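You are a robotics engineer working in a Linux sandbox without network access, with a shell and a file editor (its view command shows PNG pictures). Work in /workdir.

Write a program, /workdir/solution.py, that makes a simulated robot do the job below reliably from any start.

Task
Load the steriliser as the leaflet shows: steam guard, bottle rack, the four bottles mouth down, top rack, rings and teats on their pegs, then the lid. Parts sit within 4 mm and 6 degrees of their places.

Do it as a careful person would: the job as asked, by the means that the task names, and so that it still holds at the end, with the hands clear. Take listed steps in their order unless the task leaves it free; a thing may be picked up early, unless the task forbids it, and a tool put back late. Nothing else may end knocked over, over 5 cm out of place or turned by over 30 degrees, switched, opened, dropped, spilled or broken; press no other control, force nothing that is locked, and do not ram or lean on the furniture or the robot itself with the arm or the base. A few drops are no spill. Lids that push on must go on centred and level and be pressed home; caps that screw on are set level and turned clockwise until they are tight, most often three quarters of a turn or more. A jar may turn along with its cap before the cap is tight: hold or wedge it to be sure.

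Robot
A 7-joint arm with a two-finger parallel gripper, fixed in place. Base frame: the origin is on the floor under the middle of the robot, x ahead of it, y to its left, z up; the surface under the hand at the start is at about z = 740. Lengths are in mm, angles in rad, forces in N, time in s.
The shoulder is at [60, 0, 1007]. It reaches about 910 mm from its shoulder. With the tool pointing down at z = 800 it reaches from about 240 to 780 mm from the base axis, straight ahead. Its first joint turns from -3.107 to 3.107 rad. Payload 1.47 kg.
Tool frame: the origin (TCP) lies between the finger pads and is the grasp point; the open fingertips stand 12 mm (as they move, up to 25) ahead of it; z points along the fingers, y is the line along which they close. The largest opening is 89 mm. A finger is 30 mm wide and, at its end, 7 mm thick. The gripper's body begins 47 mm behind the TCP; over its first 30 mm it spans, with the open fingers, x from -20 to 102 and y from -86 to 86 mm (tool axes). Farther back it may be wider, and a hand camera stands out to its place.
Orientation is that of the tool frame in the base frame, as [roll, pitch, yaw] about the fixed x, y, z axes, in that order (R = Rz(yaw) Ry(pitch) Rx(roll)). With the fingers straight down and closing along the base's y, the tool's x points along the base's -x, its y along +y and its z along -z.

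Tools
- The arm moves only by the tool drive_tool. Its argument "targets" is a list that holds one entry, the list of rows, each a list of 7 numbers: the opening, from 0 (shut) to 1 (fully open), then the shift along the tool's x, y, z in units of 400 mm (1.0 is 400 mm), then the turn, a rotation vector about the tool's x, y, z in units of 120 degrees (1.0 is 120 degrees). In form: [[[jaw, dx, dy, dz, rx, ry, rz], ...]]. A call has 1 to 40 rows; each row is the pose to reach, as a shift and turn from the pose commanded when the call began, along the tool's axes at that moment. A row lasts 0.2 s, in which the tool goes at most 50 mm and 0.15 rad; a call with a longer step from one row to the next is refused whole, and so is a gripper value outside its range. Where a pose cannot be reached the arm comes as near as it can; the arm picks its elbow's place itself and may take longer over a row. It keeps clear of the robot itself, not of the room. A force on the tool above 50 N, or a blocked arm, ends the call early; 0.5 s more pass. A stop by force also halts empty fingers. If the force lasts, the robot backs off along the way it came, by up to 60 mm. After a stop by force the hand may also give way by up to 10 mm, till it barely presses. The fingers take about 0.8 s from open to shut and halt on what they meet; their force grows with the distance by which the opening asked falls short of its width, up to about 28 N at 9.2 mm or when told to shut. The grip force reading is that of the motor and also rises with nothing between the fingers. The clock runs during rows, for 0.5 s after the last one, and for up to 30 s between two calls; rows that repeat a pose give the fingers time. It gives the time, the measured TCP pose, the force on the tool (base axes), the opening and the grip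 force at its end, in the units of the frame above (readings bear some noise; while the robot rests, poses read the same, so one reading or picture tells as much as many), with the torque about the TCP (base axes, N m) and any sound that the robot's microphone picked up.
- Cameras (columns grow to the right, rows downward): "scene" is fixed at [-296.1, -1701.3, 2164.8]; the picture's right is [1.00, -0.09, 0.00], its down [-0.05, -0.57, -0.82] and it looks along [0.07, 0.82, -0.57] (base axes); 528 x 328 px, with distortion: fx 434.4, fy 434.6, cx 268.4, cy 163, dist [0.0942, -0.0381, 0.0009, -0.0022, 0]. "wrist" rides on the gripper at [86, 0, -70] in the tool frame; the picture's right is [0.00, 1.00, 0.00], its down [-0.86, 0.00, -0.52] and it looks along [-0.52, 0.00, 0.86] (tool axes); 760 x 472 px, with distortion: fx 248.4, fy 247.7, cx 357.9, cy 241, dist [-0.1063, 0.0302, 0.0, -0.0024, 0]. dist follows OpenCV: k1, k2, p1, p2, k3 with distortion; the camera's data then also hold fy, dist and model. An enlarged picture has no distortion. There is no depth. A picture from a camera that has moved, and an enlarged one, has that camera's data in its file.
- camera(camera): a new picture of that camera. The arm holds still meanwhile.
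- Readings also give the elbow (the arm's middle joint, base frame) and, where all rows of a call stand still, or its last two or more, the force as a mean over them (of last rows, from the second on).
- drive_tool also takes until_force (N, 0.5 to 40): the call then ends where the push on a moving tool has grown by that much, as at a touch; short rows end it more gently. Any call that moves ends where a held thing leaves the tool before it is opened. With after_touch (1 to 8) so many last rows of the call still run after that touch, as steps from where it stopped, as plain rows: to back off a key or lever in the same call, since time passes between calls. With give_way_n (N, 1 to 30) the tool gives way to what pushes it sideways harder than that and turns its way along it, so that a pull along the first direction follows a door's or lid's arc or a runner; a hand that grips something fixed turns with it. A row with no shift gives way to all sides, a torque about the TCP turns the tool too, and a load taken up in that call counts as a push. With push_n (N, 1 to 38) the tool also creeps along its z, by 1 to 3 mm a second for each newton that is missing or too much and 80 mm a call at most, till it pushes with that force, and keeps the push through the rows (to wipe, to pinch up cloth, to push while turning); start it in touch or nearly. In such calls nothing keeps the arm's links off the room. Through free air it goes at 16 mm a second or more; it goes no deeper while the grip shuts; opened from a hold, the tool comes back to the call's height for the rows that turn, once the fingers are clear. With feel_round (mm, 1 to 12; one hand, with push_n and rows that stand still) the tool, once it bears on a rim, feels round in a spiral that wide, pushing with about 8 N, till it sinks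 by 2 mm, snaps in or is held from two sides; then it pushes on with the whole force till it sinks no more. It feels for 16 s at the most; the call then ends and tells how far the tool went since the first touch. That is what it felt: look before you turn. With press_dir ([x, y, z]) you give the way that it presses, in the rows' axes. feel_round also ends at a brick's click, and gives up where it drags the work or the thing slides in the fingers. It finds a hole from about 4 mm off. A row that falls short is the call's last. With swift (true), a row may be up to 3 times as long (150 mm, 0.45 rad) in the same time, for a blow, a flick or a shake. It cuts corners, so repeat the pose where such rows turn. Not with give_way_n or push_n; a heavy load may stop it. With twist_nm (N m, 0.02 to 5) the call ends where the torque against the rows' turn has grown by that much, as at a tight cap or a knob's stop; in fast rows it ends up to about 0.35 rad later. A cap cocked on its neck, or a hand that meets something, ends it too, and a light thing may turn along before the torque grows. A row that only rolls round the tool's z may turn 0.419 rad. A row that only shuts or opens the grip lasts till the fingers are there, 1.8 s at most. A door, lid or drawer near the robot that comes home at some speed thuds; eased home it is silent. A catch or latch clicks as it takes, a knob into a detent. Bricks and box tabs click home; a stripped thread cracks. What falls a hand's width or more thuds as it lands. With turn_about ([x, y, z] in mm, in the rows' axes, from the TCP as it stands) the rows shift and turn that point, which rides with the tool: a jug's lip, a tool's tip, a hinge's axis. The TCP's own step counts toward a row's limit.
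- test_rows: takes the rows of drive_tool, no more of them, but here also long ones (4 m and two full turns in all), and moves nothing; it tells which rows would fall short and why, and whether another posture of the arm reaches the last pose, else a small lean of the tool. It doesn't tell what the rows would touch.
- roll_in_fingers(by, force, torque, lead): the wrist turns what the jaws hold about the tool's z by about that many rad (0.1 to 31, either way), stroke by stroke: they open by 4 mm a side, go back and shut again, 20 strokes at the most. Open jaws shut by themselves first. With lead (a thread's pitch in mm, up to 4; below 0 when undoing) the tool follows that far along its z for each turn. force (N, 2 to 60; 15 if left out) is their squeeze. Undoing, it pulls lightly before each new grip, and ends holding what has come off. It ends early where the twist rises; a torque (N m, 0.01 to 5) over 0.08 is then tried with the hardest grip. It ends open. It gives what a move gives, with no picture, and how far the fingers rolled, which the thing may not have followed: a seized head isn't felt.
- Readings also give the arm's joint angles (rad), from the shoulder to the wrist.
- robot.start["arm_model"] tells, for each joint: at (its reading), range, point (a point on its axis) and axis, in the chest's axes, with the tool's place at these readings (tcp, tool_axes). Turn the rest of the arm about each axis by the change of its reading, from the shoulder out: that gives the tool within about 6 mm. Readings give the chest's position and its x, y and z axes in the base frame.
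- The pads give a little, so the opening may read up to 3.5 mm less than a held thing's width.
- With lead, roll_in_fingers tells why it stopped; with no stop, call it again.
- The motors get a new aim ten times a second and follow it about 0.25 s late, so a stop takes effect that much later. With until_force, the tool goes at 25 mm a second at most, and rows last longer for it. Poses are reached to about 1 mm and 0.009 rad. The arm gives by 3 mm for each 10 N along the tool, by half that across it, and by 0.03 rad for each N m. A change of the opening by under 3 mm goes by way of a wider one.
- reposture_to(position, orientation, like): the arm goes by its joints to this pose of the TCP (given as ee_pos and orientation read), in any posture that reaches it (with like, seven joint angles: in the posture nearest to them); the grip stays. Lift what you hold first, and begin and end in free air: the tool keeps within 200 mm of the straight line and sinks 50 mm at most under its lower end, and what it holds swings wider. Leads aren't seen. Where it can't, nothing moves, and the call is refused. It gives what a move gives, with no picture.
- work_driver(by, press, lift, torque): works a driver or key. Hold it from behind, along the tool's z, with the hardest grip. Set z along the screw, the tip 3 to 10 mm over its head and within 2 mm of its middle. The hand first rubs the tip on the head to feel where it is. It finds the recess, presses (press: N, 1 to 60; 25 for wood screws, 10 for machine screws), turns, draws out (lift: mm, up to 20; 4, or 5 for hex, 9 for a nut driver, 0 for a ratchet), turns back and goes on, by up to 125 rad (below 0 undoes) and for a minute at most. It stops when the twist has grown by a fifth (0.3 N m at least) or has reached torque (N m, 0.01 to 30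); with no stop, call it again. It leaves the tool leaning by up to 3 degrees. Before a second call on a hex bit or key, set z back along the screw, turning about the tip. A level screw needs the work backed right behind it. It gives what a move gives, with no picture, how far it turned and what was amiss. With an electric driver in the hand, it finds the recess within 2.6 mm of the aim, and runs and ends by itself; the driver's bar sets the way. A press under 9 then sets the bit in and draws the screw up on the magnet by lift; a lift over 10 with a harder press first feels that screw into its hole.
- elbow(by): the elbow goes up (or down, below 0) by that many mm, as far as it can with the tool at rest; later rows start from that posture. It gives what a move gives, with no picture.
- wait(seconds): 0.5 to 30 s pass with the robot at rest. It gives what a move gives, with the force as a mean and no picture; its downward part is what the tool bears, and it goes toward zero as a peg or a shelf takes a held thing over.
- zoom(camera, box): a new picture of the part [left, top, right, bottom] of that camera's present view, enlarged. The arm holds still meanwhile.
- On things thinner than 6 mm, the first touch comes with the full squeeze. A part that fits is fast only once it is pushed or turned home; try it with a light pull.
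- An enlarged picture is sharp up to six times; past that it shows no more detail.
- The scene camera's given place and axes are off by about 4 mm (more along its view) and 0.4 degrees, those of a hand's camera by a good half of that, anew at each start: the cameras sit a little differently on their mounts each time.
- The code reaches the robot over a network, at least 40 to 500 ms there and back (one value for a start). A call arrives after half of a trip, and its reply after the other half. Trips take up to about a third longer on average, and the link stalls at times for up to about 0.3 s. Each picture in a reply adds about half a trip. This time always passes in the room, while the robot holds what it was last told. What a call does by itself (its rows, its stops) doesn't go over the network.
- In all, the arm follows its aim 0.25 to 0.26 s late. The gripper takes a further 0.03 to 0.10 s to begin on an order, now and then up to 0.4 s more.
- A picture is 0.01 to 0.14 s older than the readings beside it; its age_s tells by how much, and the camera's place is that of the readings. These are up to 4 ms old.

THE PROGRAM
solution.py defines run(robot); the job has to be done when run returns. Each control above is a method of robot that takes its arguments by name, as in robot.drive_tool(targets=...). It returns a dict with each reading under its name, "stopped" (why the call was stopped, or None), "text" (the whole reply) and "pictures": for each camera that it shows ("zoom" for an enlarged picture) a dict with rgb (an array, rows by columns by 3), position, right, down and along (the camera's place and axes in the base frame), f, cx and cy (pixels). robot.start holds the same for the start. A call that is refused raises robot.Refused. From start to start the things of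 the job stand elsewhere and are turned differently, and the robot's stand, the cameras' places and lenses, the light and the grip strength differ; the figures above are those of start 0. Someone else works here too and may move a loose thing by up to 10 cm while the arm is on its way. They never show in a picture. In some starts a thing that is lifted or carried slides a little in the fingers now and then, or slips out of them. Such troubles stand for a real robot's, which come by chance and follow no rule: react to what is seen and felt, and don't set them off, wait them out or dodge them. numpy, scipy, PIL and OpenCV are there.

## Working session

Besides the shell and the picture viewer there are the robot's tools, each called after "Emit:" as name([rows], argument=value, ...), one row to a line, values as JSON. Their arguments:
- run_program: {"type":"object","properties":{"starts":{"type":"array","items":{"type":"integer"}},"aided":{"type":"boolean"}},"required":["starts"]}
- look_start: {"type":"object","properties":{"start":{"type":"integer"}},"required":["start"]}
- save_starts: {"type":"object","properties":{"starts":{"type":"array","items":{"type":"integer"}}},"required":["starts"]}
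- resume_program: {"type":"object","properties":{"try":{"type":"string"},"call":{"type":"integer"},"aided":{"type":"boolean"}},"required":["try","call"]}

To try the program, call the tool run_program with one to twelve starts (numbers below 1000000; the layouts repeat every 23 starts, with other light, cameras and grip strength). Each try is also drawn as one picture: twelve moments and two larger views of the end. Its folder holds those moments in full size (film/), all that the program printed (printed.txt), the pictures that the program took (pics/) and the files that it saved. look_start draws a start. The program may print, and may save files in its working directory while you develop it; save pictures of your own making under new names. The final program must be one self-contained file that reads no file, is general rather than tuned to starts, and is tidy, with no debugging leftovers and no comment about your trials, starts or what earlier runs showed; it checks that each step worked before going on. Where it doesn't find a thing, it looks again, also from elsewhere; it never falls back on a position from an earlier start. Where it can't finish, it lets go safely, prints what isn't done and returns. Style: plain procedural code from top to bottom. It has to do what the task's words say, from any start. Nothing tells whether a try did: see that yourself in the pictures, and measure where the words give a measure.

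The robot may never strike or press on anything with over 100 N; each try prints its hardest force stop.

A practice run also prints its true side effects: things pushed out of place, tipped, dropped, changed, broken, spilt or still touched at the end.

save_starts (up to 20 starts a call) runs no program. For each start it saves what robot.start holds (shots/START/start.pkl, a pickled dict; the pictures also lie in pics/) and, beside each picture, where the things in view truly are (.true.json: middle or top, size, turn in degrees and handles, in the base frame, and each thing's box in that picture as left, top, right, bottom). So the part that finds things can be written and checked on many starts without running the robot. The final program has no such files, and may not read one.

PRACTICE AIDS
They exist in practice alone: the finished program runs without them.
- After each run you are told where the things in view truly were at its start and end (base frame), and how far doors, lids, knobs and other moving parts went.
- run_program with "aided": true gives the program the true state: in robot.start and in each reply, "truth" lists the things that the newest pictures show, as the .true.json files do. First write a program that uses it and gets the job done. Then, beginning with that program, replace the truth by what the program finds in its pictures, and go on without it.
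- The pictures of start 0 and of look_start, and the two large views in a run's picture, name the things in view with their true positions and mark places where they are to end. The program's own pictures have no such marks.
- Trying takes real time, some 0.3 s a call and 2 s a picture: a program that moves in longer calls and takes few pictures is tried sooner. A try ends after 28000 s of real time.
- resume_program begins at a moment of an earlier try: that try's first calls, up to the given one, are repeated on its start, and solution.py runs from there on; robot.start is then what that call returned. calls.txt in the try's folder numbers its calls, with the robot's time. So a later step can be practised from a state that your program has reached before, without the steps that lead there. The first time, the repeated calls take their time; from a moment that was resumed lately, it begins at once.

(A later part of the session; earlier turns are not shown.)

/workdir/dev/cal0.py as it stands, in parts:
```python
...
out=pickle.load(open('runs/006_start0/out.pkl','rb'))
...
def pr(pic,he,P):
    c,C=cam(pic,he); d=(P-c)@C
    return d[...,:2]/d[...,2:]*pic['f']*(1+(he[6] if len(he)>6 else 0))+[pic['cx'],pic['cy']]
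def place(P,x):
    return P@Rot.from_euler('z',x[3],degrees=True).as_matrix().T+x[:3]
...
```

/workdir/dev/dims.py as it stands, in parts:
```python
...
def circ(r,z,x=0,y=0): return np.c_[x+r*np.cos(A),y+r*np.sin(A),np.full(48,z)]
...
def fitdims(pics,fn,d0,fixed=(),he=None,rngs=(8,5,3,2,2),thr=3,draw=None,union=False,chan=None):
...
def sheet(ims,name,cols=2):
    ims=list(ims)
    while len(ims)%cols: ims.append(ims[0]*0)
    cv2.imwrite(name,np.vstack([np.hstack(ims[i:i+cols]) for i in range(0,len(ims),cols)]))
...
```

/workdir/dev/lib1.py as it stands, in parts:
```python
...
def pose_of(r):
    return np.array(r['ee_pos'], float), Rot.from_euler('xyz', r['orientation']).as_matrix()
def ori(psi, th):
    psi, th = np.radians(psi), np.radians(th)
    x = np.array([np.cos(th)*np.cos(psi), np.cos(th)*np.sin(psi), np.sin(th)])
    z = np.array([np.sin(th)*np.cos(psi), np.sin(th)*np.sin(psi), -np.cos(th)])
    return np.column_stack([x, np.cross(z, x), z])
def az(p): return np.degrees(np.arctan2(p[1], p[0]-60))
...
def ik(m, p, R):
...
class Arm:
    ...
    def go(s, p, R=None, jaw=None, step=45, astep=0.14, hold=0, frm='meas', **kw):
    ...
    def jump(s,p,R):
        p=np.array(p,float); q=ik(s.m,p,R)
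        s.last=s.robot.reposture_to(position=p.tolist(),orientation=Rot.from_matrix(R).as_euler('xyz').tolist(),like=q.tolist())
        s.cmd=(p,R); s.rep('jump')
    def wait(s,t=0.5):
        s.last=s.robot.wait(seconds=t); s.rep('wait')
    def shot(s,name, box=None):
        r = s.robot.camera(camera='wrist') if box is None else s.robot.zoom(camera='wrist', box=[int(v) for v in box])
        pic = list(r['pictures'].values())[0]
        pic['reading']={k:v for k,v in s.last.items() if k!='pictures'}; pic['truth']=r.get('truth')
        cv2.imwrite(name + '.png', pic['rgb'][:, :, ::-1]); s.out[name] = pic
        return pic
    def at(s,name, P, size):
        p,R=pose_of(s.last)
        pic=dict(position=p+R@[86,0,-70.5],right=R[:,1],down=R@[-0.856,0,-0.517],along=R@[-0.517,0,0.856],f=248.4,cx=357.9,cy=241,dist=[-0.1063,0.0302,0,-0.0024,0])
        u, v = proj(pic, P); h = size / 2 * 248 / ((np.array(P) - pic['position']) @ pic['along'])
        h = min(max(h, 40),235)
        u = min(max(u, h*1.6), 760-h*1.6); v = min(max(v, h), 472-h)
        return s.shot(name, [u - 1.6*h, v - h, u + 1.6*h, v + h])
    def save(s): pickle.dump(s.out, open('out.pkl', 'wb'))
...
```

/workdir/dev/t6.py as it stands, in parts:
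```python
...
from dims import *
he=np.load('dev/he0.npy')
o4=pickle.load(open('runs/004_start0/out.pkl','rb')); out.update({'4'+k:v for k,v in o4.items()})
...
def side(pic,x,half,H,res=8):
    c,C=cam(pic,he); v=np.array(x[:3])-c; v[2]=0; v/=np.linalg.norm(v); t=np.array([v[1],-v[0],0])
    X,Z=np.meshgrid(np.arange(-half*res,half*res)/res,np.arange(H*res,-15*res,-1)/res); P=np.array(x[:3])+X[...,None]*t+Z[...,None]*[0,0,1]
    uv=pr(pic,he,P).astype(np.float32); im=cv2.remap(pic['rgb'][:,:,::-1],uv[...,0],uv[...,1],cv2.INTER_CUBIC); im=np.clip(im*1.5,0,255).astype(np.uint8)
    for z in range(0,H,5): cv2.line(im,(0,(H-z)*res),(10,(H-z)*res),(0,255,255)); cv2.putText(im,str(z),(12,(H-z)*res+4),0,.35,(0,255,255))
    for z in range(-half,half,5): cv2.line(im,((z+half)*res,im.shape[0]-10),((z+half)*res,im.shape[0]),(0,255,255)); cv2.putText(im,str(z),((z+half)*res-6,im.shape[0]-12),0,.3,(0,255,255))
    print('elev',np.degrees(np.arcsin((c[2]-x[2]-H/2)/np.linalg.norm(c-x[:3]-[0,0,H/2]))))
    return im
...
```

View /workdir/view/a.png

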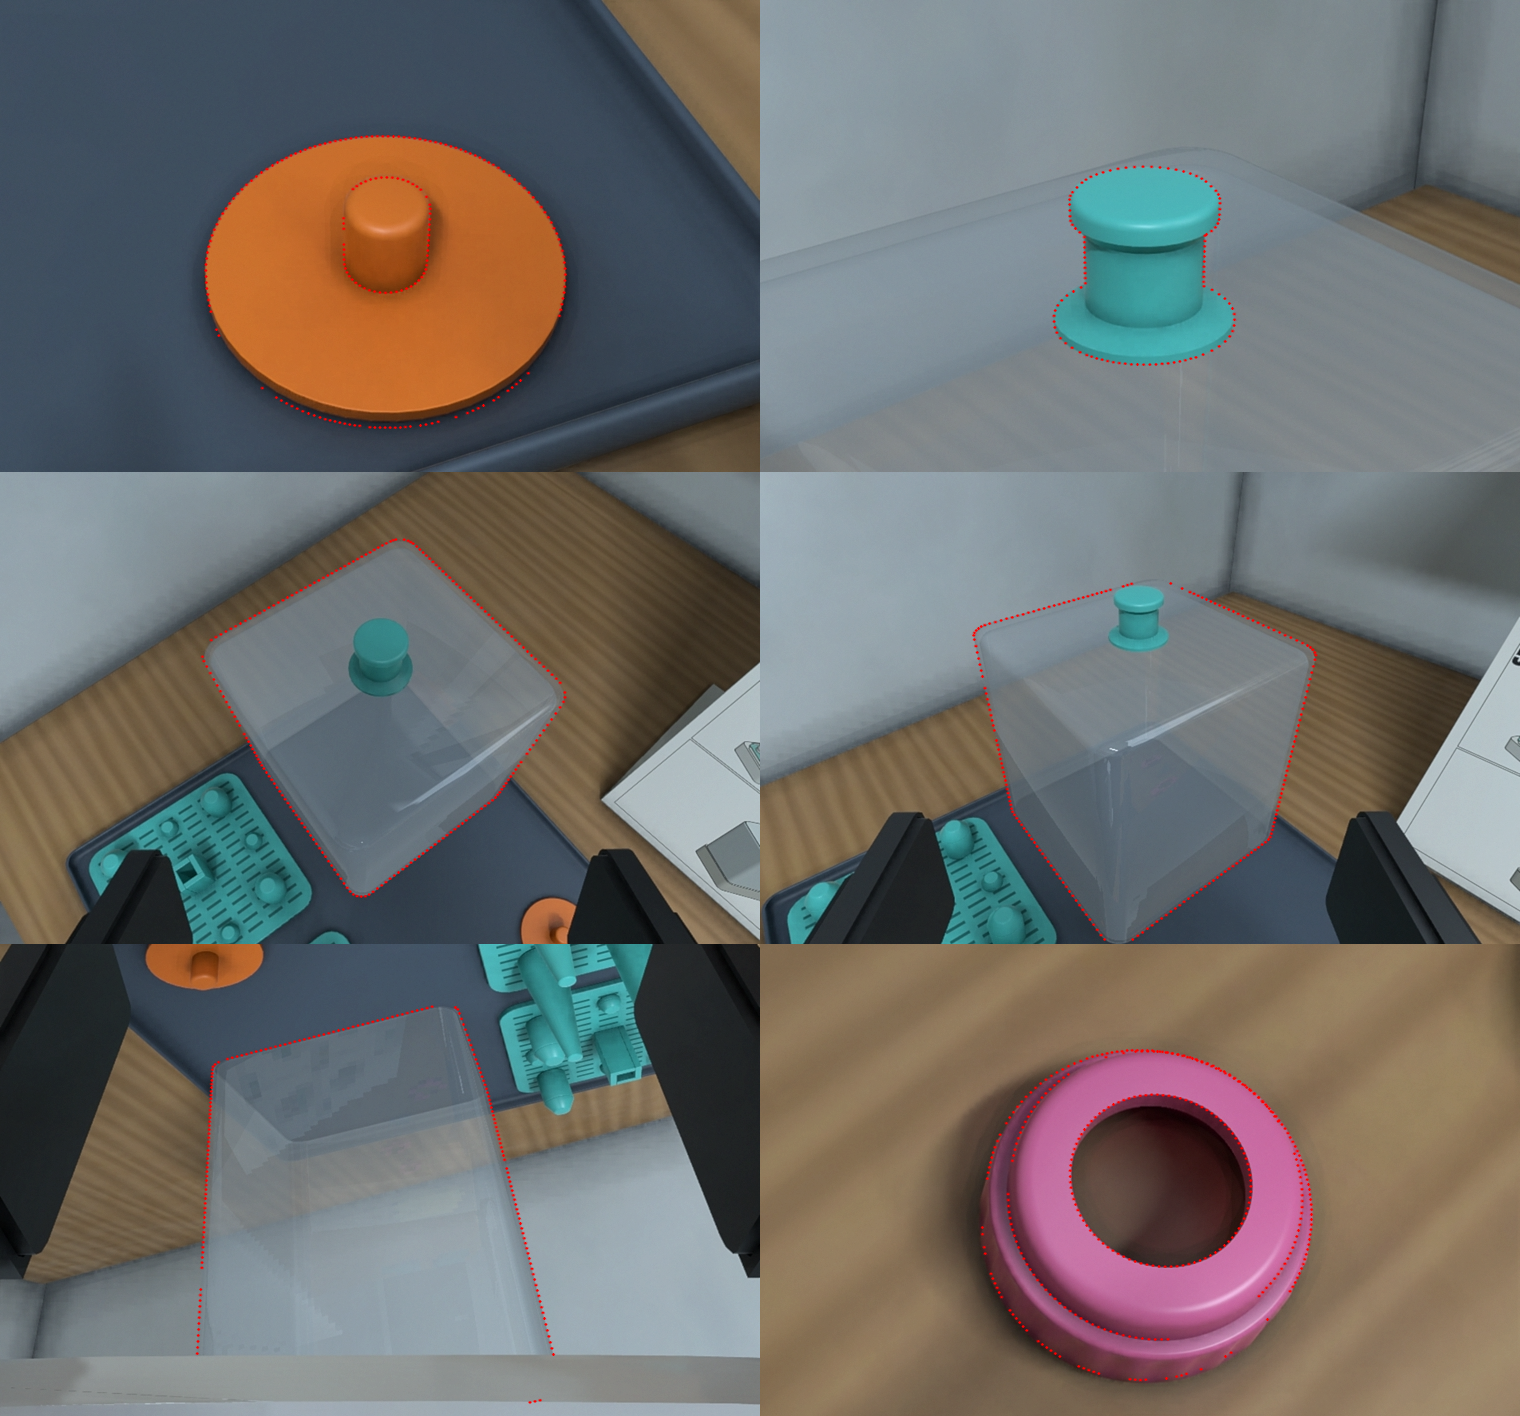

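View /workdir/view/b.png

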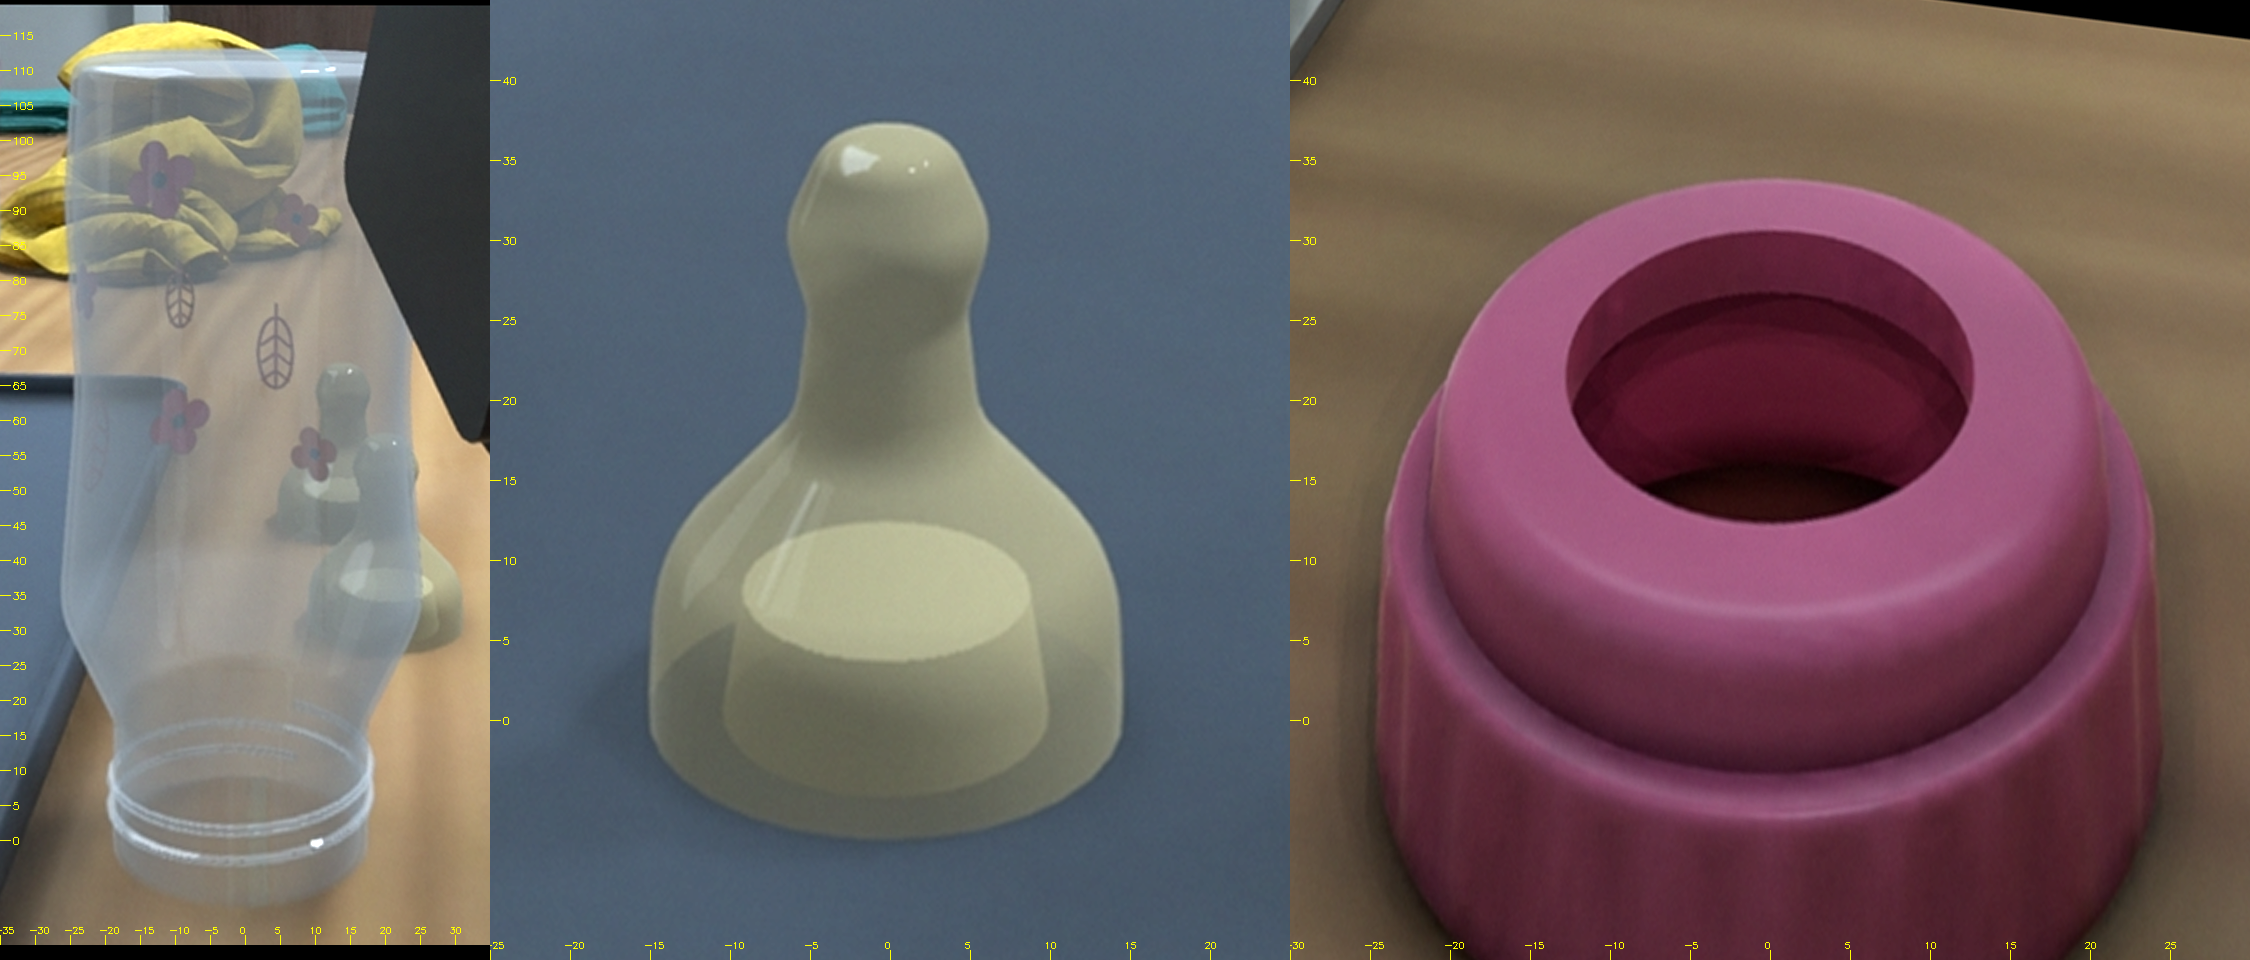

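```bash
cd /workdir; cat > dev/t7.py <<'E'
import sys; sys.path.insert(0,'dev')
from dims import *
he=np.load('dev/he0.npy')
O=lambda *n:[out[k] for k in n]
def ribs(d):
    sec=[(d['a'],50),(d['a'],d['z1']),(d['a2'],59),(d['b2'],59),(d['b'],d['z1']),(d['b'],50)]
    P=np.array([[x,s*d['l'],z] for x,z in sec for s in(1,-1)])
    return [place(P,np.array([0,0,0,90.*k])) for k in range(4)]
d,i1=fitdims(O('base0','base1','base2','base3','base4','base4_rib','base5'),ribs,dict(x=518.44,y=213.65,z=740.4,yaw=-85.88,a=76,b=82,a2=78,b2=80,z1=55,l=55),fixed=['x','y','z','yaw'],he=he,thr=6,rngs=(4,3,2,2))
d,i2=fitdims(O('base0','base1','base2','base5'),lambda d:[circ(31.45,d['zz'])],dict(x=518.44,y=213.65,z=740.4,yaw=-85.88,zz=28),fixed=['x','y','z','yaw'],he=he,thr=6,rngs=(3,2,2))
d,i2=fitdims(O('base3','base4'),lambda d:[circ(31.45,d['zz'])],dict(x=518.44,y=213.65,z=740.4,yaw=-85.88,zz=28),fixed=['x','y','z','yaw'],he=he,thr=6,rngs=(5,3,2,2))
def lead(w): return 25-55+np.sqrt(55**2-(w/2-9)**2)
ims=[]
for n in ('jaw100','jaw15'):
    pic=out[n]; w=pic['reading']['opening']; p,R=pose_of(pic['reading']); L=lead(w)
    g=np.arange(-30*8,30*8)/8; X,Z=np.meshgrid(g,np.arange(-29*8,30*8)/8-20)
    if n=='jaw100': P=np.stack([X,0*X+w/2,Z],-1)
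    else: P=np.stack([0*X+15,X,Z+10],-1)
    uv=pr(pic,he,P@R.T+p).astype(np.float32); im=cv2.remap(pic['rgb'][:,:,::-1],uv[...,0],uv[...,1],cv2.INTER_CUBIC); im=np.clip(im*2.5,0,255).astype(np.uint8)
    im=cv2.copyMakeBorder(im,0,0,0,280,0); 
    for k in range(0,480,40): cv2.line(im,(k,0),(k,8),(0,255,255)); cv2.putText(im,str(int(g[k])),(k-5,20),0,.35,(0,255,255)); cv2.putText(im,str(int(P[k,0,2])),(485,k+4),0,.35,(0,255,255))
    ims.append(im)
sheet([i1[4],i1[5],i2[0],i2[1]]+ims,'view/a.png')
E
python3 dev/t7.py
```

```text
{'x': 518.44, 'y': 213.65, 'z': 740.4, 'yaw': -85.88, 'a': 76.1, 'b': 80.49, 'a2': 77.97, 'b2': 79.81, 'z1': 53.92, 'l': 54.92} med 0.29
{'x': 518.44, 'y': 213.65, 'z': 740.4, 'yaw': -85.88, 'zz': 27.94} med 0.5
{'x': 518.44, 'y': 213.65, 'z': 740.4, 'yaw': -85.88, 'zz': 27.79} med 0.27
```

View /workdir/view/a.png

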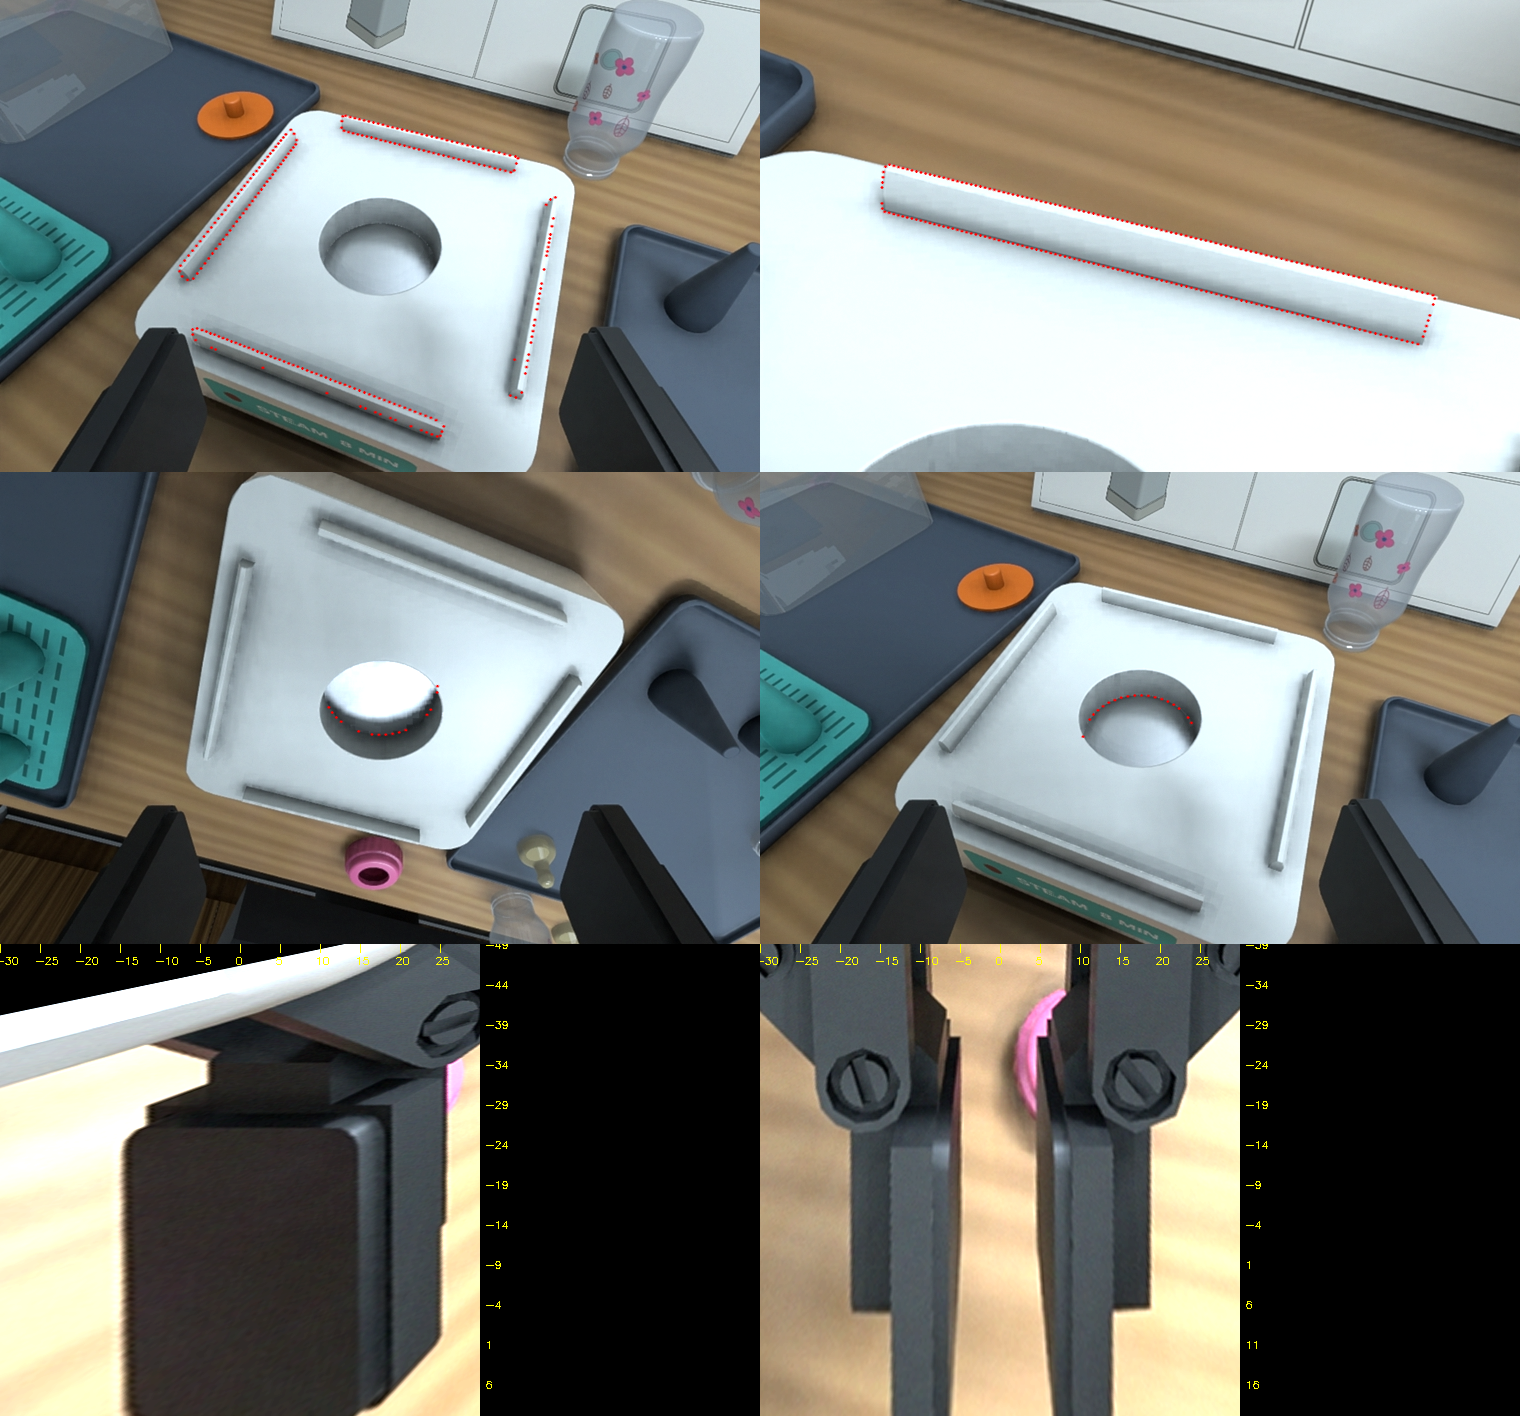

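```bash
cd /workdir
cat dev/lib1.py > solution.py; cat >> solution.py <<'E'

def run(robot):
    a = Arm(robot); a.rep=lambda t:None
    pol=lambda az_,r,z: np.array([60+r*np.cos(np.radians(az_)),r*np.sin(np.radians(az_)),z])
    p,R=pose_of(a.last); a.go([p[0],p[1],1130])
    a.jump(pol(-30,430,1150), ori(-30,27))
    for i,az_ in enumerate((-30,0,30,60,85)):
        if i: a.go(pol(az_,430,1150), ori(az_,27))
        a.wait(); a.shot('ov%d'%i,[0,0,760,472])
    T={(t['name'],tuple(t['centre'])):t for o in a.out.values() for t in o['truth']}
    for t in robot.start['truth']: T[(t['name'],tuple(t['centre']))]=t
    B=np.array([t['centre'] for t in T.values() if t['name']=='steriliser base'][-1],float); B[2]=790
    for i,(dpsi,th,dist) in enumerate(((0,31,380),(75,20,270),(-75,20,270),(0,0,250),(0,55,280))):
        R=ori(az(B)+dpsi,th); p=B-dist*(R@[-0.517,0,0.856])-R@[86,0,-70.5]
        if ik(a.m,p,R) is None: print('no',i); continue
        a.go(p,R); a.wait(); a.at('base%d'%i,B,260)
    a.save()
E
```

```text
(no output)
```

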